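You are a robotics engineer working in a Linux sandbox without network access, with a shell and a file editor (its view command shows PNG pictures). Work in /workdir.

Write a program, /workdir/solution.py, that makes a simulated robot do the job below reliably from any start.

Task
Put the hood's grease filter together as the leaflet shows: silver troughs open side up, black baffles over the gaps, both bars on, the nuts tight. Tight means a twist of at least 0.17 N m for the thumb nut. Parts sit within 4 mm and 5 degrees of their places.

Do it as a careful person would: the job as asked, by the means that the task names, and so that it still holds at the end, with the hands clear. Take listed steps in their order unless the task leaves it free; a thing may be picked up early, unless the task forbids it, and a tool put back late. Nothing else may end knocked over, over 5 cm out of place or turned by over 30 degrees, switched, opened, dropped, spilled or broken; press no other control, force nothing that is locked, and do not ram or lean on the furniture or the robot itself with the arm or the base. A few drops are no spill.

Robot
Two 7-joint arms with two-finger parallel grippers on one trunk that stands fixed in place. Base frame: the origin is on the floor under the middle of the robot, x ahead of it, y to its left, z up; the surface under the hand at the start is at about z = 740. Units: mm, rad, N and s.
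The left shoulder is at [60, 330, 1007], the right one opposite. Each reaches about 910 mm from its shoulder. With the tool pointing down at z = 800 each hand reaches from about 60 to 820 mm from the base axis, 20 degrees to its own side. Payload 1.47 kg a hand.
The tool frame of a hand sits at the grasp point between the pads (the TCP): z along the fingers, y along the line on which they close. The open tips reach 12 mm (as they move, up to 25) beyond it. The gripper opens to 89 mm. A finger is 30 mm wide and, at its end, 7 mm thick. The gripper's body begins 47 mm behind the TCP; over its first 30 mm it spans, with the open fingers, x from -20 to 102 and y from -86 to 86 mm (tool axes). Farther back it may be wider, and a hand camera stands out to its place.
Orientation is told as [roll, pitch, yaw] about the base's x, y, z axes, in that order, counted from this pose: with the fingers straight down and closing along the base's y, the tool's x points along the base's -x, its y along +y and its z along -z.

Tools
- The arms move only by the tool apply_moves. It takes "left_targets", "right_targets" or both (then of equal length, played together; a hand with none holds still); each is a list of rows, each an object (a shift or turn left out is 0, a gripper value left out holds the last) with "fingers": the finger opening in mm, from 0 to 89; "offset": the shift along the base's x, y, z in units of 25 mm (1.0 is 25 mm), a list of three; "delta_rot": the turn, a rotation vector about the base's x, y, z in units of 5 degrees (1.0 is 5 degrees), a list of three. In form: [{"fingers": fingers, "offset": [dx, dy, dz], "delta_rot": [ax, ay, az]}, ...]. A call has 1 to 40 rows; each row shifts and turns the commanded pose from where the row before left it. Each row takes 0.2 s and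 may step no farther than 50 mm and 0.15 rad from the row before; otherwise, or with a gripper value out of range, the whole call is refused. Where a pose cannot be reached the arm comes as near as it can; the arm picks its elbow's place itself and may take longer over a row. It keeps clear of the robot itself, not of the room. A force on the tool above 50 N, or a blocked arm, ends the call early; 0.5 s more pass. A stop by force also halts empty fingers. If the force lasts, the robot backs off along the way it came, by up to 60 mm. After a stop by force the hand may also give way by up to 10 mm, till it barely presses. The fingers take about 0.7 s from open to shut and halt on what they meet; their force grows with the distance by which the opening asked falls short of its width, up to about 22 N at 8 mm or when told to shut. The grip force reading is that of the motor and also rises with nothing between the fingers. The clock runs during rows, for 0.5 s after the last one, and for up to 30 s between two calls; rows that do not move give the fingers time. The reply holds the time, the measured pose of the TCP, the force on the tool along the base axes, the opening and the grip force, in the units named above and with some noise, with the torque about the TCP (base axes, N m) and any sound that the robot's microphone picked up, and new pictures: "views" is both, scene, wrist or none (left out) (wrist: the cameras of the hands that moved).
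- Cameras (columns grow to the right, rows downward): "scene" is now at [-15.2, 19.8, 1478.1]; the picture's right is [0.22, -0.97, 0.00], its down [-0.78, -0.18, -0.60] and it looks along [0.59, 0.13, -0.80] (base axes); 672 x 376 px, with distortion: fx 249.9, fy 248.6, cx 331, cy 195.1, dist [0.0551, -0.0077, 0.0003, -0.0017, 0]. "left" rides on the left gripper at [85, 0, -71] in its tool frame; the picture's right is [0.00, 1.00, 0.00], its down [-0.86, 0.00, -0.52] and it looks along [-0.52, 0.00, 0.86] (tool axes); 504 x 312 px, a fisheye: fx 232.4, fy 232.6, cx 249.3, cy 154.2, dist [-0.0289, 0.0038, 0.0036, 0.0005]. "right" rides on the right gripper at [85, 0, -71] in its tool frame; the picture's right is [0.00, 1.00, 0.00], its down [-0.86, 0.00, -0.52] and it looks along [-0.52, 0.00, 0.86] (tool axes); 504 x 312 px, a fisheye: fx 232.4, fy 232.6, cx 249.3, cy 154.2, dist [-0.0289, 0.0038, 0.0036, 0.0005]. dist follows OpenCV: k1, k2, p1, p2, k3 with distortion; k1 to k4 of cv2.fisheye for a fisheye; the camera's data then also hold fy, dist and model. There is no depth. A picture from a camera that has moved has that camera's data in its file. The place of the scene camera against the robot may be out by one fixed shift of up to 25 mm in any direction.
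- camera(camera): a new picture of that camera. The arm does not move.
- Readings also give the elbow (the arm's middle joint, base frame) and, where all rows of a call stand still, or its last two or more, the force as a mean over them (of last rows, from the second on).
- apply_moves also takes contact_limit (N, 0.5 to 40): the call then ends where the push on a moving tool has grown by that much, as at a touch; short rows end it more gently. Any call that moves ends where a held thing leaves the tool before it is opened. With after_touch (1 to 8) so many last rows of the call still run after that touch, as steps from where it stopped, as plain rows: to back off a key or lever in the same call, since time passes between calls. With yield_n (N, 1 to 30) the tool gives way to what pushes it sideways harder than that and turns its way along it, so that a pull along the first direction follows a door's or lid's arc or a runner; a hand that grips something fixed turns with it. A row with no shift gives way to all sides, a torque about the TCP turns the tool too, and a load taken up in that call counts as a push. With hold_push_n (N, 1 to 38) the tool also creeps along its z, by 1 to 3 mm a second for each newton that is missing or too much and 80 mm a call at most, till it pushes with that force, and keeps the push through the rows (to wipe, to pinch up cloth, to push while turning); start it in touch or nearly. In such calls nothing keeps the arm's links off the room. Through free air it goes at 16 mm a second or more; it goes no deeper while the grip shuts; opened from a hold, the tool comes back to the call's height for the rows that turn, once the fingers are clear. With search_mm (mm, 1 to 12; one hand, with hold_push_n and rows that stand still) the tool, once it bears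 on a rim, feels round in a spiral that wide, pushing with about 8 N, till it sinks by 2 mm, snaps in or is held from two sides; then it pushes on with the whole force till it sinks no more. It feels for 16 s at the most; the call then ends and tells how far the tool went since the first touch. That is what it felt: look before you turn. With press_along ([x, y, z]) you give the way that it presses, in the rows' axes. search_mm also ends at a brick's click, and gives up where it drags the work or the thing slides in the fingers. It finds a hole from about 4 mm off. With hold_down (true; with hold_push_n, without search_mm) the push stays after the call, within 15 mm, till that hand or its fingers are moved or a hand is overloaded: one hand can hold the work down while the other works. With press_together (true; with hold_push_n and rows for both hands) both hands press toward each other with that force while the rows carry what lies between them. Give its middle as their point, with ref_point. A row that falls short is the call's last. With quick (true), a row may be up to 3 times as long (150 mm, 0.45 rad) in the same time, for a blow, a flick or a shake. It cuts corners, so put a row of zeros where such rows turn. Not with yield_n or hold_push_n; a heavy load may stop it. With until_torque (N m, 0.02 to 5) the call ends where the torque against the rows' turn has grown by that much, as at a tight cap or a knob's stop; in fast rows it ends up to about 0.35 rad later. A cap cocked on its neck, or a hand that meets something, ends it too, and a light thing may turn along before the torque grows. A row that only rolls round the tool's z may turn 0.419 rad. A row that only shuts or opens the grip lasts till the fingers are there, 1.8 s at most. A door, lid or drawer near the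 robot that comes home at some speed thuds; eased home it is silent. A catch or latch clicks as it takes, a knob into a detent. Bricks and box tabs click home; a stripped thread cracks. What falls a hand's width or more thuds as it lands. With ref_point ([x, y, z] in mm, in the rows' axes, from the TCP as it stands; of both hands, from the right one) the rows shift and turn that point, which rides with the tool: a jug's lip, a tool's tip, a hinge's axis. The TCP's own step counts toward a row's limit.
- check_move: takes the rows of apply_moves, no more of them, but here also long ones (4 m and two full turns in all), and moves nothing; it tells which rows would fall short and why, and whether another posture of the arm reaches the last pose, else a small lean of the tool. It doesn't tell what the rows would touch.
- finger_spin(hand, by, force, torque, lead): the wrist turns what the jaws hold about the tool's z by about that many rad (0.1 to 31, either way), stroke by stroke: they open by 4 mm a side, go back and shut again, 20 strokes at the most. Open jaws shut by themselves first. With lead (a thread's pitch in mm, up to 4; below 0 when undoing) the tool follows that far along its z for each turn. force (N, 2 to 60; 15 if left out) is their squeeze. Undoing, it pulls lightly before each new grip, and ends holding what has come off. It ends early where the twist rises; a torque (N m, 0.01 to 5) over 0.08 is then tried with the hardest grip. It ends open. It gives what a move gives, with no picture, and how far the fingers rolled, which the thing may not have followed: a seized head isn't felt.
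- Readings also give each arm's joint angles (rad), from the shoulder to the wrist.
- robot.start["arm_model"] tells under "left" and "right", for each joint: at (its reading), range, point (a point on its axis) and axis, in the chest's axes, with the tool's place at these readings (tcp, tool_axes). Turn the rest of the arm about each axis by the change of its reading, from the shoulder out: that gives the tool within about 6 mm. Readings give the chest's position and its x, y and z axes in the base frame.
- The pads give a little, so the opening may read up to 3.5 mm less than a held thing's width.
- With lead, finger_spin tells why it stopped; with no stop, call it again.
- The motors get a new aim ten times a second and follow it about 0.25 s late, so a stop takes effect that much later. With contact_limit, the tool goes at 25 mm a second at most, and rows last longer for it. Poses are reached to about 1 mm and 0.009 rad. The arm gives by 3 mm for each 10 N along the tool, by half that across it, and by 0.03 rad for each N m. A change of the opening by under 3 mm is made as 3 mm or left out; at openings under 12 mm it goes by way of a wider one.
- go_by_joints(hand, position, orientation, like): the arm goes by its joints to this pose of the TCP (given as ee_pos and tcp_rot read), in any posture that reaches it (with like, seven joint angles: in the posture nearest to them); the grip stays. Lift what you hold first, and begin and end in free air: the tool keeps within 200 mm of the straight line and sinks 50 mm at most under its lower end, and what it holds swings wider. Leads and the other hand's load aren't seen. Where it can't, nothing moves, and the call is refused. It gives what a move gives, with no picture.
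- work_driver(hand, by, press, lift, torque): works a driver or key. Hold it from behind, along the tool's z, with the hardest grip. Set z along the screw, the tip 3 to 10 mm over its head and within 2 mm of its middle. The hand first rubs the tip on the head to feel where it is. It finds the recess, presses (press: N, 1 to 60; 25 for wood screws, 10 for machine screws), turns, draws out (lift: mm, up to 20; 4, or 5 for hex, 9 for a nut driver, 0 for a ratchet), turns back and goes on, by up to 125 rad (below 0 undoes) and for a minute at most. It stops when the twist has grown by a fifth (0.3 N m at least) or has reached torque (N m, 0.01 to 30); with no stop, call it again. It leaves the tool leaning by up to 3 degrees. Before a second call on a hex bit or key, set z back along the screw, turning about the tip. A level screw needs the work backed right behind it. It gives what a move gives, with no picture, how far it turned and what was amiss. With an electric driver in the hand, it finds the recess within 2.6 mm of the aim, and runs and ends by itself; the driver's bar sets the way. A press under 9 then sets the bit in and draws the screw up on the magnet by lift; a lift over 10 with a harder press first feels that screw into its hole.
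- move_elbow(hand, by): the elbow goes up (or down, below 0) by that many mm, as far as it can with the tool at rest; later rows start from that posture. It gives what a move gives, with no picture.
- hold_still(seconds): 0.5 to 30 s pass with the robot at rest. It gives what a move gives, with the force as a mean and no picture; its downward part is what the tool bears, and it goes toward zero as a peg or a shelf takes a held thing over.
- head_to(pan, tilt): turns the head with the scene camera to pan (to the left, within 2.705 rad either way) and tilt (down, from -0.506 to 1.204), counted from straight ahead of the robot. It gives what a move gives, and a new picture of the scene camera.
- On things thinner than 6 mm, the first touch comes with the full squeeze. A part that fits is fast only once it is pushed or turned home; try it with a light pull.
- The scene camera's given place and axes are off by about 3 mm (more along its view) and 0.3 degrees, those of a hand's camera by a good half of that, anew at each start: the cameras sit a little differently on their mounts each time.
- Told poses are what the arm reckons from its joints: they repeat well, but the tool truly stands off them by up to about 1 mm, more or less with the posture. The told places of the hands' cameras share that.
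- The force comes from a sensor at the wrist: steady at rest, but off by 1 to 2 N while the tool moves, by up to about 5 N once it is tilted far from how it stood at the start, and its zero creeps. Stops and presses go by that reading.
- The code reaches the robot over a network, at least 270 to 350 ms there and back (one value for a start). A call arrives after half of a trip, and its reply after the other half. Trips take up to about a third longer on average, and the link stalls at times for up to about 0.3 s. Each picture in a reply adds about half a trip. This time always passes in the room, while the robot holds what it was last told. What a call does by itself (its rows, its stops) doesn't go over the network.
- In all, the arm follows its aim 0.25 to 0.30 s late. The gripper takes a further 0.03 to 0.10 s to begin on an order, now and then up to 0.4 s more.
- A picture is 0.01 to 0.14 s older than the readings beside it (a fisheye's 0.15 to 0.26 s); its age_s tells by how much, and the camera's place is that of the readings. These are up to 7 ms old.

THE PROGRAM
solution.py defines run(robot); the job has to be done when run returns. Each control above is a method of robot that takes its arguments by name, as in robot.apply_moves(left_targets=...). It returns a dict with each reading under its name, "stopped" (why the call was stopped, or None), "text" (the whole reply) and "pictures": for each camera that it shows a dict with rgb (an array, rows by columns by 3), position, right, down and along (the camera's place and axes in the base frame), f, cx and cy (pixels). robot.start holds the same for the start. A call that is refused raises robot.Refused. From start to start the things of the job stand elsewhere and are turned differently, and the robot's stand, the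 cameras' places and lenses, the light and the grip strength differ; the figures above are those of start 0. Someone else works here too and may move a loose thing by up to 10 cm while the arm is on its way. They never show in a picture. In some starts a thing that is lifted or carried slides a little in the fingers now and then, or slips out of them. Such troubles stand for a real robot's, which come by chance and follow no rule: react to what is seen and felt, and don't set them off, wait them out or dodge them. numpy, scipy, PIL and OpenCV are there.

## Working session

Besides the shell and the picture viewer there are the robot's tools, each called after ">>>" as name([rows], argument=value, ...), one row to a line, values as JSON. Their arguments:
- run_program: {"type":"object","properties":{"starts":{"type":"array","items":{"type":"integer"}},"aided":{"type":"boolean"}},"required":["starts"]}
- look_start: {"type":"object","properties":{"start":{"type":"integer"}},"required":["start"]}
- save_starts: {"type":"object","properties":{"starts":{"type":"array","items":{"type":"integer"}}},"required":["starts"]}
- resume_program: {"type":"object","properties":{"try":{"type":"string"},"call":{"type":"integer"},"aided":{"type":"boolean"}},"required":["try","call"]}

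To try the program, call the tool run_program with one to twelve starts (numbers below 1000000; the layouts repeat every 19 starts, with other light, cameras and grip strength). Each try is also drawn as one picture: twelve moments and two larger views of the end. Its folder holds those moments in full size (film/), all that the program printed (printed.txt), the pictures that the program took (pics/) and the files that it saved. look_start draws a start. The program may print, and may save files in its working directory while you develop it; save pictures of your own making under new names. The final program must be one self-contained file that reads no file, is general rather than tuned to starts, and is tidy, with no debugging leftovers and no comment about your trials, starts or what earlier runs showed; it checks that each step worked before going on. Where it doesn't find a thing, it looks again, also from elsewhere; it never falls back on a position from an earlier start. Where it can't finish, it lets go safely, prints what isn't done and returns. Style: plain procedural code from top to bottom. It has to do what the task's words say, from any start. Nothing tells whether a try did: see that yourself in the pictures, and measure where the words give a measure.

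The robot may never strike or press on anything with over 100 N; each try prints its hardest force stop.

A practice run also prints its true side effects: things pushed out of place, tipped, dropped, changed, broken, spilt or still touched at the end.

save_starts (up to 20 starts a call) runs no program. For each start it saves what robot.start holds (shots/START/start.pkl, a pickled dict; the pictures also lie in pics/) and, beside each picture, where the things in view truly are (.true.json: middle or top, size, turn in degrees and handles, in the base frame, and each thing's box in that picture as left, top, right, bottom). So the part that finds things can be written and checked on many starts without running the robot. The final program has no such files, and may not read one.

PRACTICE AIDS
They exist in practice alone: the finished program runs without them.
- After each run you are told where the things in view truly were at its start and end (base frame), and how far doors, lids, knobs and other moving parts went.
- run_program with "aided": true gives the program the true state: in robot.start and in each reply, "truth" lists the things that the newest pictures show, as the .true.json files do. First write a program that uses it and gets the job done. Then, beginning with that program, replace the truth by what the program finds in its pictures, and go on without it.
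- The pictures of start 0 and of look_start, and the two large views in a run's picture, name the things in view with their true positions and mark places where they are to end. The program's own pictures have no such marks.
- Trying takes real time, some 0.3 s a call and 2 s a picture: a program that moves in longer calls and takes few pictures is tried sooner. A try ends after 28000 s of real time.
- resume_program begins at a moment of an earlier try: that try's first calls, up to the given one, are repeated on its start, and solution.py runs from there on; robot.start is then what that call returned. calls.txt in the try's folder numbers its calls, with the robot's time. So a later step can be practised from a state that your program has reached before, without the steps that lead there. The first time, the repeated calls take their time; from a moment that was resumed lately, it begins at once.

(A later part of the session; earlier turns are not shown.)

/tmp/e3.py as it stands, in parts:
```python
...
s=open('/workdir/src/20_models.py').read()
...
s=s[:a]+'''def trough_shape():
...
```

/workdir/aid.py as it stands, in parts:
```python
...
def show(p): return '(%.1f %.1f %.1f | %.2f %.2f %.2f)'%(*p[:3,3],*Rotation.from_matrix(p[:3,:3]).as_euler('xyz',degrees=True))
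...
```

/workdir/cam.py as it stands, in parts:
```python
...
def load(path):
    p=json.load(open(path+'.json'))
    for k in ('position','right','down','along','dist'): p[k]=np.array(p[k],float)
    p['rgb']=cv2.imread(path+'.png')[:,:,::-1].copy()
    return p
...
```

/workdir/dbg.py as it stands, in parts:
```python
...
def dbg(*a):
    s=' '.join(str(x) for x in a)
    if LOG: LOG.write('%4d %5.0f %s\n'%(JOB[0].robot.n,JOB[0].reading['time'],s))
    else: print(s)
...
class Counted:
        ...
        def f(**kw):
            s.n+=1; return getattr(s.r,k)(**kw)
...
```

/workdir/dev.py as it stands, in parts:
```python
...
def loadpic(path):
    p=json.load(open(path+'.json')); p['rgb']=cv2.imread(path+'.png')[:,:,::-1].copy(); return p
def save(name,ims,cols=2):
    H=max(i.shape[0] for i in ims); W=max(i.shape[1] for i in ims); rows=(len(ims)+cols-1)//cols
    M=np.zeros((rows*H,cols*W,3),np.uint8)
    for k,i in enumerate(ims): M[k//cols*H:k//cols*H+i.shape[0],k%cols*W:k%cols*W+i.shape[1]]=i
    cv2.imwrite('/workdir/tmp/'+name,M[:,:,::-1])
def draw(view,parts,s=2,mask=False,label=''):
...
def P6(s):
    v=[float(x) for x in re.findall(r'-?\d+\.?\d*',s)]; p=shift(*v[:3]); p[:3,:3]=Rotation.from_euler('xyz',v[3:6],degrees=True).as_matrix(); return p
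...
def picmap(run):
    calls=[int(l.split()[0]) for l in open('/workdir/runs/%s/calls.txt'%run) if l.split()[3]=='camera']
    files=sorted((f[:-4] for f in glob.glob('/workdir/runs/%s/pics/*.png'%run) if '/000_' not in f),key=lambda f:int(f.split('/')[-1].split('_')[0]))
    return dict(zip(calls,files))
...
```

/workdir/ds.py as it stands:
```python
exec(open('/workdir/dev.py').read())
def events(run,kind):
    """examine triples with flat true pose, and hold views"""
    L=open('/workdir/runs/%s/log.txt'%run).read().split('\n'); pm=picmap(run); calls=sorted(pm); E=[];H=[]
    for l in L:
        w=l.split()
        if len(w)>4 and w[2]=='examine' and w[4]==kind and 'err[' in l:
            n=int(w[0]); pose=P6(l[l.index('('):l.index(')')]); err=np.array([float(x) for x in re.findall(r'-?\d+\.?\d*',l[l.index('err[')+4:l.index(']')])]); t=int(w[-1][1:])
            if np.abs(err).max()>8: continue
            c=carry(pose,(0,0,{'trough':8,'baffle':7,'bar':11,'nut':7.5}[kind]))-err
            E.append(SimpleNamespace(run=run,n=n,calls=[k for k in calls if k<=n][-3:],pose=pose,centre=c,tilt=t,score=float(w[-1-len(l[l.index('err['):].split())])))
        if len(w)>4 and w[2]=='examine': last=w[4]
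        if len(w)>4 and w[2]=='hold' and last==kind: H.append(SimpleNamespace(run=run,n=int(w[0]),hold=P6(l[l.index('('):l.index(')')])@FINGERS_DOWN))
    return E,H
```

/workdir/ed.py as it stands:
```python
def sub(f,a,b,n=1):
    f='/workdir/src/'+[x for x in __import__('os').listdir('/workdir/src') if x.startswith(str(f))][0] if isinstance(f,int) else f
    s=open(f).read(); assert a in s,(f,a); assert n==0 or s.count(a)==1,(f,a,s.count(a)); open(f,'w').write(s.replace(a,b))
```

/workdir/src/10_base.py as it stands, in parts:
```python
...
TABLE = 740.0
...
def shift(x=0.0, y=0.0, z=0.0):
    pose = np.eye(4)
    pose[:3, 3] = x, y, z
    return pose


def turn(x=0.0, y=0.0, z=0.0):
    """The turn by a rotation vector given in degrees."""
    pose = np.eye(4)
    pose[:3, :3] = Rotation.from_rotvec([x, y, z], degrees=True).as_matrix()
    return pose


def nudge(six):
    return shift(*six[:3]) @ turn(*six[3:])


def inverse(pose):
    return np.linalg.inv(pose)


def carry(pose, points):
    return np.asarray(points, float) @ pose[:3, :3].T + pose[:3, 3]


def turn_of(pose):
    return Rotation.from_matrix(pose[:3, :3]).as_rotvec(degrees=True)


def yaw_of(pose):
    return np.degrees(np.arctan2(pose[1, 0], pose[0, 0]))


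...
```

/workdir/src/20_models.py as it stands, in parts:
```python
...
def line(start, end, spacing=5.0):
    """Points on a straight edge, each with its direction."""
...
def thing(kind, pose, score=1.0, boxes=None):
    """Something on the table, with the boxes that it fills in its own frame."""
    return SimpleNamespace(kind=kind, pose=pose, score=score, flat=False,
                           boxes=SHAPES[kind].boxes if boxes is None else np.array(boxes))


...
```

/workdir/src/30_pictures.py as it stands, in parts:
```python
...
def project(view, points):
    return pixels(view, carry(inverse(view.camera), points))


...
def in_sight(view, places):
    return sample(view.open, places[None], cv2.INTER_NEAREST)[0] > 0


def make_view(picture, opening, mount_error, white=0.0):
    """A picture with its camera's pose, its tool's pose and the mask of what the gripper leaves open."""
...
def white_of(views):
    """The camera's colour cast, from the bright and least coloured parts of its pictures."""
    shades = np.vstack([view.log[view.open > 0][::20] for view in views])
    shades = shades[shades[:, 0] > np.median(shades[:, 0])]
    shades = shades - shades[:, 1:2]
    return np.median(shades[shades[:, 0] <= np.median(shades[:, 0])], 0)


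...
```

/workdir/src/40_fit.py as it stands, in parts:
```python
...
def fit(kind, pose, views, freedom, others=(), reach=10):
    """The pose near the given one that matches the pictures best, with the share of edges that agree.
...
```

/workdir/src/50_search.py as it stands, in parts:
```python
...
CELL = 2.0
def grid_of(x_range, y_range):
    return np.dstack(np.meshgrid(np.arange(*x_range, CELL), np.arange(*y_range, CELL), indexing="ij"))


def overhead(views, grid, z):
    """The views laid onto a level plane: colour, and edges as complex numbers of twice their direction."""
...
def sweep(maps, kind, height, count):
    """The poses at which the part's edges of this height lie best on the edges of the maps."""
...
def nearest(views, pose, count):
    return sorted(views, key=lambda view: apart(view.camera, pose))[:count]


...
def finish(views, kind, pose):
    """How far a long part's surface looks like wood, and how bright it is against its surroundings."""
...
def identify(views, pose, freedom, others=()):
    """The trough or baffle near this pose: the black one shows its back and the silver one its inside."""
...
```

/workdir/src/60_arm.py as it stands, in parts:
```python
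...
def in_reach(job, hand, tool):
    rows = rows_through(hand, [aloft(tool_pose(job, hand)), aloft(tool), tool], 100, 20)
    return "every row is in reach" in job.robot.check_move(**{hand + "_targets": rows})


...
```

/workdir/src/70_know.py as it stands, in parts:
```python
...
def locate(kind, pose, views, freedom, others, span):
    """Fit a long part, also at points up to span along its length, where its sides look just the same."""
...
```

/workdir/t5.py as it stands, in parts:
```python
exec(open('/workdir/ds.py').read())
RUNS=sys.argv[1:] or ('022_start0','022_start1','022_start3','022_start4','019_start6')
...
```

```bash
cd /workdir && grep -n "examine\|SETBACK\|stock\|   trough\|   baffle\|truth\| grip \|shut" runs/023_start3/log.txt | cut -c1-260; cat runs/023_*/log.txt | grep examine | awk '{print $5, $(NF>0?13:13)}' | sort | awk '{a[$1]=a[$1]" "$2} END{for(k in a) print k, a[k]}'
```

```text
1:  24    41 stock frame (679.3 91.5 740.0 | -0.00 -0.00 96.09) 1.09 ['1.09', '0.62', '0.68'] leaflet [900. 110.] 0.86 3
2:  24    41     trough (664,368,743|0.67) (606,370,741|0.57) (725,368,744|0.56) (784,367,744|0.52)
3:  24    41     baffle (763,-182,745|1.10) (822,-181,746|1.06) (703,-182,746|0.99) (642,-182,747|0.88)
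9:  45    95    grip (589.5 104.4 776.3 | 0.00 0.00 96.37) w23/36 room 5.0 shallow 0.0 exact 0 cost 5.4 seen 0.57 0.1
11:  49   102    shut [589.7, 104.8, 775.6] F[0.4, -0.6, 0.4] T[0.27, -0.04, 0.12] w22.1 
14:  62   125 examine left trough (603.5 364.3 747.6 | 2.26 -0.71 90.20) 0.64 err[-1.2 -0.8 -0.4] t0
15:  65   128    grip (603.9 349.4 775.7 | 0.00 -0.00 90.18) w30/43 room 5.0 shallow 0.0 exact 1 cost -10.5 seen 0.65 0.6
17:  69   136    shut [603.2, 349.5, 775.4] F[0.1, -0.7, 0.8] T[0.19, -0.01, 0.0] w30.0 
23:  86   164 examine left trough (663.7 364.5 748.2 | 2.75 -0.74 90.23) 0.62 err[-0.9 -0.6  0.2] t0
24:  89   168    grip (664.2 349.7 775.7 | 0.00 -0.00 90.25) w30/43 room 5.0 shallow 0.0 exact 1 cost -10.5 seen 0.64 0.3
26:  93   175    shut [664.5, 349.7, 775.3] F[0.1, -0.3, 0.1] T[-0.05, -0.01, 0.0] w30.0 
33: 111   208 examine left trough (723.7 364.6 748.3 | 2.71 -0.51 90.06) 0.62 err[-0.9 -0.5  0.2] t0
34: 114   211    grip (724.3 349.6 775.7 | 0.00 -0.00 90.04) w30/43 room 5.0 shallow 0.0 exact 1 cost -10.5 seen 0.69 0.4
36: 118   219    shut [724.6, 349.4, 774.2] F[0.2, -0.5, 0.3] T[0.02, -0.03, 0.01] w30.0 
44: 137   261 examine left trough (784.4 364.1 747.3 | 0.02 -0.56 89.96) 0.63 err[-0.6 -0.9 -0.7] t0
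45: 140   265    grip (783.3 349.0 775.7 | -3.00 -0.08 89.91) w30/43 room 5.0 shallow 0.8 exact 0 cost -6.5 seen 0.62 0.6
47: 144   272    shut [782.9, 349.1, 775.3] F[0.1, -0.7, 0.5] T[0.1, 0.07, 0.0] w30.4 
49: 156   292 examine left trough (426.4 55.3 740.2 | 3.13 -0.13 90.18) 0.65 err[-1.1 -0.7  0.2] t0
50: 159   295    grip (427.0 40.4 767.7 | 0.00 -0.00 90.25) w30/43 room 5.0 shallow 0.0 exact 1 cost -10.5 seen 0.71 0.4
52: 164   303    shut [427.0, 40.4, 767.7] F[0.5, -0.9, 0.0] T[0.1, 0.06, 0.0] w30.0 
59: 175   327 SETBACK no loose trough is in sight | [615.5, 56.1, 841.4] F[0.6, -0.8, 0.1] T[0.11, 0.08, -0.01] w88.8 
60: 175   327    truth [('frame', [586.0, 81.0, 759.0], -83.0, 0), ('trough', [581.0, 129.0, 752.0], 97.0, 0), ('trough', [586.0, 81.0, 752.0], 97.0, 0), ('trough', [592.0, 33.0, 752.0], 97.0, 0)]
61: 198   365 stock frame (584.9 80.8 740.0 | 0.00 -0.00 96.86) 1.17 ['1.17', '0.70', '0.64'] leaflet [900. 110.] 0.86 3
62: 198   365     trough (584,204,742|0.55)
63: 198   365     baffle (825,-181,748|1.09) (765,-181,747|1.03) (705,-182,748|0.96) (645,-182,748|0.94)
66: 206   388 examine left trough (575.5 203.2 741.6 | 2.00 -0.08 6.88) 0.64 err[ 1.5 26.9 -2.5] t0
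67: 209   394    grip (590.3 204.5 771.2 | -0.00 0.00 -173.10) w30/43 room 1.8 shallow 3.5 exact 0 cost -1.0 seen 0.78 14.9
68: 209   394 SETBACK the trough is no longer where it was | [589.8, 204.6, 827.4] F[0.4, -0.9, -0.1] T[0.14, 0.04, 0.0] w43.2 
69: 209   394    truth [('trough', [574.0, 176.0, 752.0], 97.0, 0), ('trough', [581.0, 129.0, 752.0], 97.0, 0)]
70: 232   434 stock frame (585.6 81.1 740.0 | -0.00 0.00 96.89) 1.08 ['1.08', '0.72', '0.78'] leaflet [900. 108.] 0.90 3
71: 232   434     trough (854,443,741|0.49)
72: 232   434     baffle (706,-182,747|1.05) (825,-181,748|1.04) (767,-182,746|1.04) (647,-183,744|1.01)
75: 240   459 examine left trough (850.1 441.5 748.0 | 1.76 -0.01 104.59) 0.63 err[-0.7 -0.5 -0. ] t0
76: 243   462    grip (834.4 422.7 777.6 | -16.35 2.21 104.32) w1/10 room 2.2 shallow 3.6 exact 0 cost 5.8 seen 0.54 0.5
78: 246   468    shut [833.0, 422.4, 777.9] F[0.7, -0.7, 0.1] T[0.11, 0.11, 0.03] w2.3 
80: 258   489 examine left trough (423.8 5.4 740.4 | 2.78 -0.09 89.82) 0.65 err[-0.8 -0.6  0.4] t0
81: 261   493    grip (424.2 -9.5 767.7 | 0.00 -0.00 89.83) w30/43 room 5.0 shallow 0.0 exact 1 cost -10.5 seen 0.70 0.4
83: 265   500    shut [424.4, -9.2, 766.9] F[0.4, -0.3, -0.1] T[0.04, 0.03, -0.01] w30.0 
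97: 288   550 examine right baffle (646.2 -182.5 747.8 | 0.01 0.36 90.23) 0.76 err[ 0.2  0.5 -0.2] t0
98: 291   553    grip (646.2 -167.5 775.6 | 0.00 -0.00 -89.80) w31/44 room 5.0 shallow 0.0 exact 1 cost -10.5 seen 0.79 0.2
100: 296   562    shut [645.8, -167.8, 774.8] F[0.1, -0.1, -0.4] T[0.02, -0.01, 0.02] w30.7 
106: 312   586 examine right baffle (706.6 -181.6 749.0 | -2.08 -0.59 90.21) 0.79 err[0.3 0.3 1. ] t0
107: 315   590    grip (706.0 -166.9 775.6 | 0.00 0.00 -89.71) w31/44 room 5.0 shallow 0.0 exact 1 cost -10.5 seen 0.80 0.5
109: 319   597    shut [705.8, -166.8, 775.4] F[-0.2, 0.1, -0.1] T[-0.06, -0.02, 0.01] w30.7 
115: 336   623 examine right baffle (766.3 -181.7 748.3 | -0.90 -0.22 90.35) 0.77 err[0.1 0.3 0.3] t0
116: 339   626    grip (765.6 -181.8 775.6 | 1.47 0.30 -89.67) w31/44 room 5.0 shallow 0.4 exact 0 cost -6.3 seen 0.84 0.0
118: 344   634    shut [765.4, -182.1, 775.6] F[0.3, 0.4, -0.2] T[-0.07, 0.02, 0.03] w31.4 
120: 356   655 examine right baffle (424.1 31.7 740.5 | -0.41 -0.25 89.85) 0.85 err[0.1 0.6 0.5] t0
121: 359   659    grip (424.1 46.6 767.6 | 0.00 0.00 -90.13) w31/44 room 5.0 shallow 0.0 exact 1 cost -10.5 seen 0.91 0.5
123: 363   666    shut [423.8, 46.2, 767.1] F[0.0, 0.3, -0.2] T[0.08, 0.01, 0.03] w30.7 
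130: 380   698 examine right baffle (826.3 -181.1 748.5 | -2.50 -0.45 90.23) 0.80 err[ 0.  -0.2  0.5] t0
131: 383   701    grip (819.6 -182.4 780.4 | 14.74 2.79 -89.47) w31/44 room 5.0 shallow 9.5 exact 0 cost 1.0 seen 0.76 0.4
133: 388   709    shut [820.7, -181.8, 785.3] F[0.0, 0.7, 4.9] T[-0.12, -0.05, 0.01] w0.0 
134: 388   709 SETBACK the fingers did not get hold of the baffle | [820.7, -181.8, 785.3] F[0.0, 0.7, 4.9] T[-0.12, -0.05, 0.01] w0.0 
135: 388   709    truth [('baffle', [826.0, -181.0, 755.0], 0.0, 0)]
136: 413   752 stock frame (583.2 81.6 740.0 | -0.00 0.00 96.78) 1.01 ['1.01', '0.84', '0.78'] leaflet [900. 108.] 0.90 3
137: 413   752     trough 
138: 413   752     baffle (840,-181,748|1.04)
141: 421   774 examine right baffle (841.7 -181.0 748.2 | -2.14 -0.29 90.57) 0.77 err[-0.6 -0.1  0.2] t0
142: 421   774 SETBACK no baffle can be gripped where it lies | [843.9, -157.6, 837.4] F[0.6, -0.1, -1.0] T[0.02, 0.03, 0.04] w88.4 
143: 421   774    truth [('baffle', [842.0, -181.0, 755.0], 1.0, 0), ('nut', [897.0, -230.0, 747.0], 94.0, 0)]
144: 444   817 stock frame (583.1 81.5 740.0 | 0.00 0.00 96.65) 1.01 ['1.01', '0.79', '0.73'] leaflet [900. 108.] 0.90 3
145: 444   817     trough 
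146: 444   817     baffle (840,-181,748|1.05)
149: 452   840 examine right baffle (841.9 -180.9 747.5 | 0.83 0.53 90.40) 0.77 err[-0.   0.1 -0.5] t0
150: 452   840 SETBACK no baffle can be gripped where it lies | [844.3, -156.9, 839.8] F[0.7, -0.3, 0.1] T[0.02, 0.09, 0.05] w88.8 
151: 452   840    truth [('baffle', [842.0, -181.0, 755.0], 1.0, 0)]
trough  0.00 0.44 0.45 0.48 0.49 0.55 0.57 0.57 0.60 0.60 0.60 0.61 0.62 0.62 0.63 0.63 0.63 0.63 0.64 0.64 0.64 0.65 0.65 0.65 0.65 0.65 0.66 0.67 0.67 0.67 0.67 0.67 0.68 0.68 0.69 0.69 0.69 0.69 0.69 0.70 0.70 0.70 0.70 0.70 0.70 0.71 0.71 0.71 0.71 0.72 0.72 0.72 0.72 0.74 0.74 0.74 0.74 0.74 0.74 0.75 0.75 0.75 0.75 0.75 0.75 0.75 0.75 0.76 0.76 0.77 0.77 0.78 0.78 0.83 0.84
nut  0.75 0.77 0.81 0.85 0.86 0.86 0.87 0.88 0.88 0.88 0.89 0.89 0.89 0.90 0.90 0.90 0.90 0.90 0.90 0.91 0.91 0.92 0.92 0.92 0.92 0.92 0.93 0.93 0.93 0.93 0.93 0.93 0.93 0.93 0.93 0.94 0.94 0.94 0.94 0.94 0.94 0.94 0.94 0.95 0.95 0.95 0.95 0.95 0.97 0.97
baffle  0.72 0.72 0.72 0.72 0.72 0.73 0.73 0.75 0.76 0.76 0.76 0.76 0.76 0.76 0.76 0.77 0.77 0.77 0.77 0.77 0.77 0.77 0.78 0.78 0.78 0.78 0.78 0.79 0.79 0.79 0.79 0.79 0.80 0.80 0.80 0.80 0.80 0.80 0.81 0.81 0.81 0.81 0.84 0.85 0.85 0.86 0.86 0.87
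bar  0.75 0.77 0.78 0.80 0.80 0.81 0.81 0.82 0.82 0.83 0.84 0.84 0.84 0.84 0.84 0.85
```

```bash
cd /workdir && cat > sv.py <<'EOF'
# replay of surveys from logged runs
exec(open('/workdir/ds.py').read()); OFFLINE=1; exec(open('/workdir/dbg.py').read())
def surveys(run):
    L=open('/workdir/runs/%s/log.txt'%run).read().split('\n'); pm=picmap(run); calls=sorted(pm); out=[]; filled=[]; frame=None; cal={}
    for l in L:
        w=l.split()
        if len(w)<4: continue
        if w[2]=='cal': cal[w[3]]=P6(l[l.index('('):l.index(')')])
        if w[2]=='seat' and (w[3],int(w[4])) not in filled: filled.append((w[3],int(w[4])))
        if w[2]=='stock':
            out.append(SimpleNamespace(run=run,n=int(w[0]),files=[pm[k] for k in calls if k<=int(w[0])][-10:],filled=list(filled),frame=P6(l[l.index('('):l.index(')')]),cal=dict(cal)))
    return out
class R:
    def check_move(s,**k): return {'every row is in reach':1}
def load_survey(s):
    V=[make_view(loadpic(f),89,s.cal.get(f.split('_')[-1],np.eye(4))) for f in s.files]
    for own in (V[:5],V[5:]):
        c=white_of(own)
        for v in own: v.log-=c
    job=SimpleNamespace(robot=R(),hand=None,held=None,frame=thing('frame',s.frame),leaflet=None,loose=[],filled=list(s.filled),doubts=[],home=None)
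    return job,V
EOF
cat > tmp/a.py <<'EOF'
exec(open('/workdir/sv.py').read())
S=surveys('023_start3')[1]; job,V=load_survey(S)
ims=[]
for v in V:
    u=project(v,np.array([851,442,756.]))
    if in_sight(v,u[None])[0]: ims.append(draw(v,[],1,True,str(v.camera[:3,3].round())))
S=surveys('023_start0')[3]; job,V=load_survey(S)
for v in V:
    u=project(v,np.array([854,432,748.]))
    if in_sight(v,u[None])[0]: ims.append(draw(v,[],1,True,str(v.camera[:3,3].round())))
save('m.png',ims,3); print(len(ims))
EOF
python3 tmp/a.py
```

```text
6
```

View /workdir/tmp/m.png

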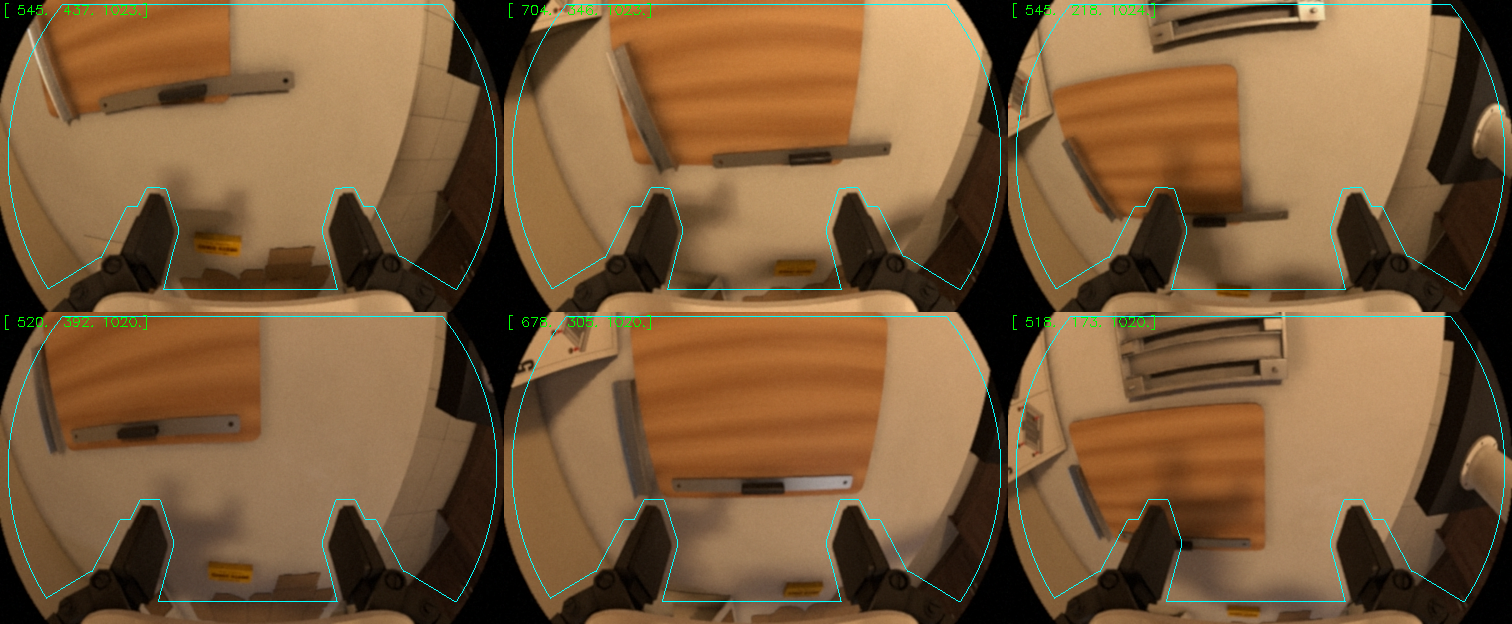

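```bash
cd /workdir && ls runs/023_start3/ runs/023_start3/pics | head -20; cat > tmp/a.py <<'EOF'
exec(open('/workdir/sv.py').read())
for run,k,t in (('023_start3',0,(851,442)),('023_start3',1,(851,442)),('023_start0',3,(854,432)),('023_start4',2,(795,378))):
    S=surveys(run)[k]; job,V=load_survey(S)
    grid = grid_of((150, 1000), (-680, 760))
    maps = [overhead(V, grid, TABLE + height) for height in (5, 14, 23, 32, 41)]
    C=sweep(maps[1:],'baffle',14,400)
    print(run,k,'60th %.2f'%C[59][0],len(C))
    for i,(m,p) in enumerate(C):
        if np.hypot(*(p[:2,3]-t))<30:
            part=identify(nearest(V,p,4),p,(5,2,4,6,1.5,1)); print('   ',i,'%.2f'%m,show(p),part.kind,'%.2f'%part.score,show(part.pose),finish(nearest(V,p,4),'trough',part.pose))
    if k==1:
        im=np.clip(abs(maps[2].edges)*255,0,255).astype(np.uint8); im=np.dstack([im]*3)
        for m,p in C[:60]:
            a,b=[(carry(p,(x,0,0))[:2]-grid[0,0])/CELL for x in (-95,95)]; cv2.line(im,(int(a[1]),int(a[0])),(int(b[1]),int(b[0])),(255,0,0),1)
        save('m.png',[cv2.resize(im[::-1,::-1],None,fx=2,fy=2)],1)
EOF
python3 tmp/a.py
```

```text
runs/023_start3/:
calls.txt
film
film.png
log.txt
pics
printed.txt
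solution.py

runs/023_start3/pics:
000_left.json
000_left.png
000_right.json
000_right.png
000_scene.json
000_scene.png
005_left.json
005_left.png
008_left.json
008_left.png
023_start3 0 60th 0.40 400
    20 0.51 (854.0 444.0 740.0 | 0.00 0.00 104.00) trough 0.54 (851.5 445.7 741.9 | 0.19 -0.63 104.70) (np.float32(0.14767301), np.float32(-0.33012676))
    131 0.33 (868.0 444.0 740.0 | 0.00 0.00 92.00) trough 0.43 (868.5 444.7 736.9 | 6.31 0.03 91.83) (np.float32(0.09828961), np.float32(-0.25312185))
    266 0.27 (834.0 418.0 767.0 | 0.00 0.00 98.00) trough 0.40 (833.4 417.7 760.0 | 7.26 2.12 99.09) (np.float32(0.18447042), np.float32(-0.23519802))
023_start3 1 60th 0.37 400
    18 0.50 (854.0 442.0 740.0 | 0.00 0.00 104.00) trough 0.00 (851.8 442.2 743.6 | -1.52 -0.99 104.85) (np.float32(0.1335026), np.float32(-0.33668947))
    66 0.35 (868.0 428.0 740.0 | 0.00 0.00 90.00) trough 0.42 (868.2 438.7 737.6 | 2.88 -0.00 90.36) (np.float32(0.10497558), np.float32(-0.18885326))
    68 0.35 (868.0 440.0 740.0 | 0.00 0.00 90.00) trough 0.00 (868.4 439.2 737.2 | 2.88 0.02 90.37) (np.float32(0.106036305), np.float32(-0.18356466))
023_start0 3 60th 0.39 400
    20 0.51 (852.0 430.0 740.0 | 0.00 0.00 86.00) trough 0.59 (851.6 432.3 738.2 | 7.55 -0.11 86.22) (np.float32(0.007846594), np.float32(-0.41645908))
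    251 0.26 (868.0 416.0 740.0 | 0.00 0.00 102.00) trough 0.29 (867.3 410.3 733.5 | 0.46 -0.76 102.56) (np.float32(0.0007958412), np.float32(-0.46474266))
    321 0.25 (882.0 428.0 740.0 | 0.00 0.00 86.00) trough 0.47 (881.1 431.4 732.3 | 8.60 0.42 86.35) (np.float32(-0.0080964565), np.float32(-0.21485901))
023_start4 2 60th 0.48 400
    15 0.52 (796.0 378.0 740.0 | 0.00 0.00 90.00) trough 0.00 (797.3 378.4 741.3 | -11.18 -0.15 90.82) (np.float32(0.13153839), np.float32(-0.4158497))
    181 0.35 (798.0 352.0 740.0 | 0.00 0.00 92.00) trough 0.49 (799.0 348.9 740.2 | -11.48 -0.55 91.56) (np.float32(0.13216734), np.float32(-0.34856415))
```

View /workdir/tmp/m.png

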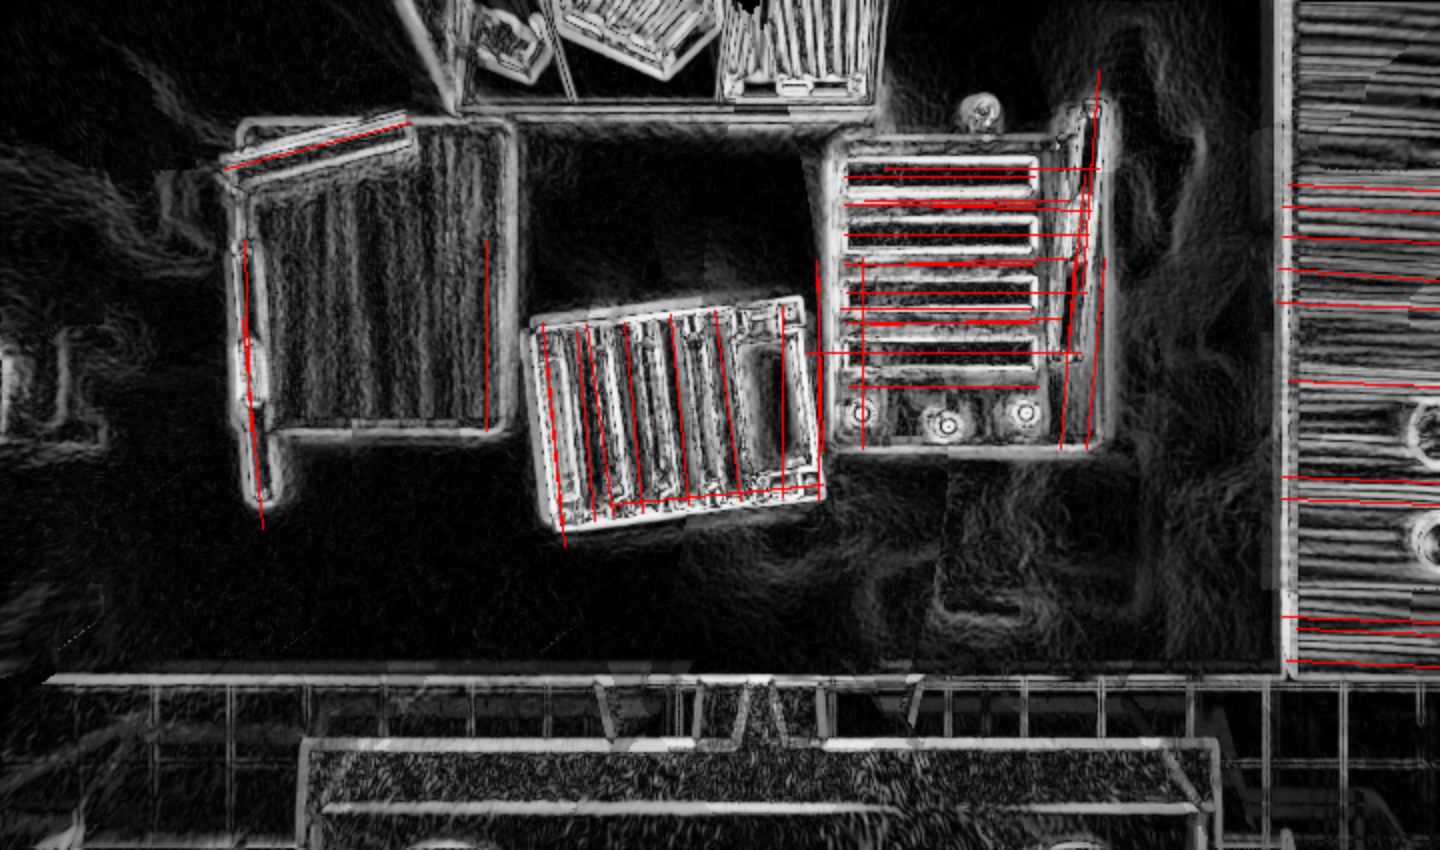

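```bash
cd /workdir && ls shots | tr '\n' ' '; ls shots/3 shots/3/pics; python3 - <<'EOF'
import json
d=json.load(open('/workdir/shots/3/pics/000_scene.true.json')); print(type(d), (d if isinstance(d,list) else list(d.items()))[:2])
EOF
```

```text
0 1 10 11 12 13 14 15 16 17 18 19 2 20 21 22 23 24 25 26 27 28 29 3 30 31 32 33 34 35 36 37 38 4 5 6 7 8 9 shots/3:
pics
start.pkl

shots/3/pics:
000_left.json
000_left.png
000_left.true.json
000_right.json
000_right.png
000_right.true.json
000_scene.json
000_scene.png
000_scene.true.json
<class 'dict'> [('time_s', 0.0), ('things', [{'name': 'filter frame', 'centre': [682.0, 91.0, 759.0], 'size': [270.0, 200.0, 38.0], 'yaw': -84.0, 'tilt': 0, 'foot_top_z': [740.0, 778.0], 'box': [321, 207, 404, 265]}, {'name': 'silver trough', 'centre': [605.0, 365.0, 756.0], 'size': [30.0, 190.0, 16.0], 'yaw': 0.0, 'tilt': 0, 'foot_top_z': [748.0, 764.0], 'box': [258, 222, 311, 243]}, {'name': 'silver trough', 'centre': [665.0, 365.0, 756.0], 'size': [30.0, 190.0, 16.0], 'yaw': 0.0, 'tilt': 0, 'foot_top_z': [748.0, 764.0], 'box': [265, 211, 316, 229]}, {'name': 'silver trough', 'centre': [725.0, 365.0, 756.0], 'size': [30.0, 190.0, 16.0], 'yaw': 0.0, 'tilt': 0, 'foot_top_z': [748.0, 764.0], 'box': [273, 201, 321, 218]}, {'name': 'silver trough', 'centre': [785.0, 365.0, 756.0], 'size': [30.0, 190.0, 16.0], 'yaw': 0.0, 'tilt': 0, 'foot_top_z': [748.0, 764.0], 'box': [279, 192, 326, 208]}, {'name': 'silver trough', 'centre': [851.0, 442.0, 756.0], 'size': [30.0, 190.0, 16.0], 'yaw': 15.0, 'tilt': 0, 'foot_top_z': [748.0, 764.0], 'box': [268, 182, 314, 190]}, {'name': 'black baffle', 'centre': [646.0, -183.0, 755.0], 'size': [31.0, 190.0, 14.0], 'yaw': 0.0, 'tilt': 0, 'foot_top_z': [748.0, 762.0], 'box': [415, 248, 480, 272]}, {'name': 'black baffle',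 'centre': [706.0, -182.0, 755.0], 'size': [31.0, 190.0, 14.0], 'yaw': 0.0, 'tilt': 0, 'foot_top_z': [748.0, 762.0], 'box': [416, 235, 478, 257]}, {'name': 'black baffle', 'centre': [766.0, -182.0, 755.0], 'size': [31.0, 190.0, 14.0], 'yaw': 0.0, 'tilt': 0, 'foot_top_z': [748.0, 762.0], 'box': [416, 223, 475, 243]}, {'name': 'black baffle', 'centre': [826.0, -181.0, 755.0], 'size': [31.0, 190.0, 14.0], 'yaw': 0.0, 'tilt': 0, 'foot_top_z': [748.0, 762.0], 'box': [418, 212, 474, 231]}, {'name': 'clamp bar', 'centre': [627.0, 510.0, 759.0], 'size': [268.0, 22.0, 22.0], 'yaw': -175.0, 'tilt': 0, 'foot_top_z': [748.0, 770.0], 'box': [231, 197, 267, 249]}, {'name': 'clamp bar', 'centre': [770.0, -323.0, 759.0], 'size': [268.0, 22.0, 22.0], 'yaw': 175.0, 'tilt': 0, 'foot_top_z': [748.0, 770.0], 'box': [484, 216, 494, 274]}, {'name': 'thumb nut', 'centre': [586.0, -103.0, 755.0], 'size': [25.0, 25.0, 15.0], 'yaw': -90.0, 'tilt': 0, 'foot_top_z': [748.0, 763.0], 'box': [415, 264, 424, 272]}, {'name': 'thumb nut', 'centre': [897.0, -230.0, 747.0], 'size': [25.0, 25.0, 15.0], 'yaw': 94.0, 'tilt': 0, 'foot_top_z': [740.0, 755.0], 'box': [454, 208, 461, 215]}, {'name': 'thumb nut', 'centre': [573.0, -190.0, 755.0], 'size': [25.0, 25.0, 15.0], 'yaw': -46.0, 'tilt': 0, 'foot_top_z': [748.0, 763.0], 'box': [445, 274, 454, 283]}, {'name': 'thumb nut', 'centre': [587.0, -268.0, 755.0], 'size': [25.0, 25.0, 15.0], 'yaw': -90.0, 'tilt': 0, 'foot_top_z': [748.0, 763.0], 'box': [472, 277, 482, 286]}])]
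```

```bash
cd /workdir && cat > tmp/a.py <<'EOF'
exec(open('/workdir/sv.py').read())
for run in sorted(d.split('/')[-1] for d in glob.glob('runs/02[23]_*')):
    S=surveys(run)[0]; job,V=load_survey(S); out=[]
    for v in (V[1],V[6]):
        r=[]
        for n in (3,7):
            g=cv2.blur(v.log,(1,n)); c=np.sqrt(((g[:,1:]-g[:,:-1])**2).mean(2))[v.open[:,1:]>0]; r.append(np.percentile(c,(30,50)))
        out.append(np.round(r,4).ravel())
    print(run,*out, 'mean rgb',V[1].rgb[V[1].open>0].mean(0).round())
EOF
python3 tmp/a.py
```

```text
022_start0 [0.0051 0.0088 0.004  0.0073] [0.0061 0.0099 0.0047 0.008 ] mean rgb [127.  92.  62.]
022_start1 [0.0056 0.0088 0.0042 0.0068] [0.0026 0.0046 0.0021 0.0038] mean rgb [152. 113.  79.]
022_start3 [0.0052 0.0092 0.0041 0.0076] [0.0036 0.0065 0.0029 0.0056] mean rgb [134.  99.  63.]
022_start4 [0.0038 0.0069 0.003  0.0058] [0.0026 0.0048 0.0021 0.0042] mean rgb [125.  83.  52.]
023_start0 [0.0051 0.0088 0.004  0.0073] [0.0061 0.01   0.0047 0.008 ] mean rgb [127.  92.  62.]
023_start11 [0.0048 0.008  0.0037 0.0063] [0.0043 0.0072 0.0033 0.0057] mean rgb [156. 116.  84.]
023_start13 [0.0059 0.0096 0.0045 0.0076] [0.0059 0.0098 0.0046 0.0078] mean rgb [140.  95.  61.]
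023_start14 [0.0031 0.0055 0.0025 0.0047] [0.0045 0.0076 0.0035 0.0061] mean rgb [121.  89.  65.]
023_start17 [0.0048 0.0087 0.0038 0.0077] [0.0057 0.0095 0.0046 0.0078] mean rgb [140.  95.  59.]
023_start2 [0.0039 0.0065 0.003  0.0052] [0.0023 0.0042 0.0018 0.0035] mean rgb [149. 106.  77.]
023_start3 [0.0052 0.0091 0.0041 0.0077] [0.0036 0.0065 0.003  0.0057] mean rgb [134.  99.  63.]
023_start4 [0.0037 0.0068 0.0029 0.0056] [0.0026 0.0048 0.0021 0.0042] mean rgb [129.  87.  54.]
023_start5 [0.0039 0.0073 0.0032 0.0065] [0.0029 0.005  0.0024 0.0042] mean rgb [131. 100.  71.]
023_start8 [0.0045 0.0075 0.0035 0.0061] [0.0036 0.0063 0.0029 0.0051] mean rgb [148. 104.  71.]
```

```bash
cd /workdir && python3 - <<'EOF'
from ed import sub
sub(40,"for k in (-1.5, 0, 1.5)) / 3","for k in ALONG) / len(ALONG)")
sub(40,"(middle ** 2 + 0.04 ** 2)","(middle ** 2 + KNEE ** 2)")
sub(40,"def visible_edges","ALONG, KNEE = (-1.5, 0, 1.5), 0.04\n\n\ndef visible_edges")
EOF
cat > tmp/a.py <<'EOF'
exec(open('/workdir/sv.py').read())
E=[]
for r in sorted(d.split('/')[-1] for d in glob.glob('runs/023_*')):
    e,h=events(r,'trough'); e=[x for x in e if x.tilt==0]; e.sort(key=lambda x:x.score); E+=e[:3 if r=='023_start0' else 2]
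for e in E: e.V=[rv(e.run,n,89) for n in e.calls]
FALSE=[('023_start4',137,'740.8 319.5 746.8 5.26 -0.21 89.36'),('023_start0',270,'591.3 212.9 748.7 19.48 -0.20 3.79'),('023_start4',218,'677.4 50.9 739.7 33.60 -0.04 99.47'),('023_start3',206,'575.5 203.2 741.6 2.00 -0.08 6.88')]
FV=[([rv(r,k,89) for k in sorted(picmap(r)) if k<=n][-3:],P6(p)) for r,n,p in FALSE]
for ALONG,KNEE in (((-1.5,0,1.5),0.04),((-1.5,0,1.5),0.025),((-3,-1.5,0,1.5,3),0.025),((-3,-1.5,0,1.5,3),0.018)):
    rs=np.random.default_rng(0); F=[];S=[];N=[]
    for e in E:
        flat=shift(*e.centre[:2],round(e.centre[2])-8)@turn(z=yaw_of(e.pose))
        p,s=locate('trough',flat@nudge(rs.normal(size=6)*(4,1.5,2,3,0.7,0.7)),e.V,(6,3,3,6,1.5,1.5),(),48); x=inverse(flat)@p
        F.append(np.r_[carry(x,(0,0,8))-(0,0,8),turn_of(x)]); S.append(s)
        N.append(fit('trough',shift(-45 if flat[0,3]<700 else -30,0,0)@flat,e.V,(6,3,3,6,1.5,1.5))[1])
    F=np.array(F); print(ALONG,KNEE,'true',np.sort(S).round(2),'\n   beside',np.sort(N).round(2),'\n   false',[round(fit('trough',p,V,(3,1,1,3,.7,.7))[1],2) for V,p in FV],'rms',np.sqrt((F**2).mean(0)).round(1),'max',abs(F).max(0).round(1),flush=True)
EOF
time python3 tmp/a.py
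```

```text
(-1.5, 0, 1.5) 0.04 true [0.43 0.43 0.43 0.6  0.61 0.61 0.61 0.61 0.64 0.65 0.66 0.66 0.68 0.69
 0.69 0.7  0.72 0.73 0.74 0.74 0.74] 
   beside [0.06 0.07 0.07 0.07 0.09 0.1  0.12 0.13 0.16 0.2  0.21 0.24 0.27 0.28
 0.29 0.29 0.34 0.34 0.35 0.38 0.68] 
   false [0.44, 0.54, 0.46, 0.57] rms [0.9 1.  0.6 5.4 0.6 0.1] max [ 2.2  2.3  1.2 16.1  1.9  0.6]
(-1.5, 0, 1.5) 0.025 true [0.51 0.53 0.59 0.65 0.67 0.67 0.69 0.69 0.69 0.71 0.73 0.73 0.73 0.74
 0.75 0.75 0.76 0.76 0.77 0.78 0.78] 
   beside [0.11 0.13 0.14 0.14 0.17 0.17 0.18 0.21 0.22 0.26 0.27 0.31 0.36 0.36
 0.38 0.4  0.4  0.41 0.41 0.44 0.73] 
   false [0.5, 0.6, 0.52, 0.62] rms [2.7 1.  0.7 4.6 0.8 0.2] max [11.5  2.   1.7 15.   2.8  0.6]
(-3, -1.5, 0, 1.5, 3) 0.025 true [0.52 0.53 0.54 0.65 0.67 0.67 0.69 0.69 0.69 0.7  0.72 0.72 0.73 0.73
 0.73 0.75 0.75 0.75 0.77 0.77 0.78] 
   beside [0.11 0.12 0.12 0.13 0.14 0.15 0.17 0.18 0.21 0.24 0.27 0.27 0.34 0.34
 0.37 0.38 0.39 0.39 0.41 0.41 0.72] 
   false [0.49, 0.59, 0.52, 0.6] rms [2.7 1.  0.8 5.3 0.9 0.2] max [11.5  1.9  1.5 15.9  2.9  0.5]
(-3, -1.5, 0, 1.5, 3) 0.018 true [0.57 0.65 0.65 0.69 0.7  0.71 0.71 0.72 0.72 0.73 0.75 0.75 0.76 0.77
 0.77 0.78 0.78 0.79 0.79 0.79 0.8 ] 
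   beside [0.15 0.19 0.19 0.2  0.21 0.23 0.24 0.25 0.28 0.3  0.31 0.33 0.4  0.4
 0.43 0.43 0.45 0.45 0.46 0.47 0.73] 
   false [0.53, 0.63, 0.56, 0.63] rms [2.8 0.9 0.8 3.1 0.8 0.1] max [11.5  1.9  1.9 11.6  2.9  0.4]
real	0m30.334s
user	0m53.386s
sys	0m0.615s
```

```bash
cd /workdir && cat > tmp/a.py <<'EOF'
exec(open('/workdir/sv.py').read())
e,h=events('023_start0','trough'); e=[x for x in e if x.score<0.5][1]
V=[rv(e.run,n,89) for n in e.calls]; flat=shift(*e.centre[:2],740)@turn(z=yaw_of(e.pose))
save('m.png',[draw(v,[],1.5) for v in V[:2]]+[draw(v,[('trough',flat)],1.5) for v in V[:2]],2)
EOF
python3 tmp/a.py
```

```text
(no output)
```

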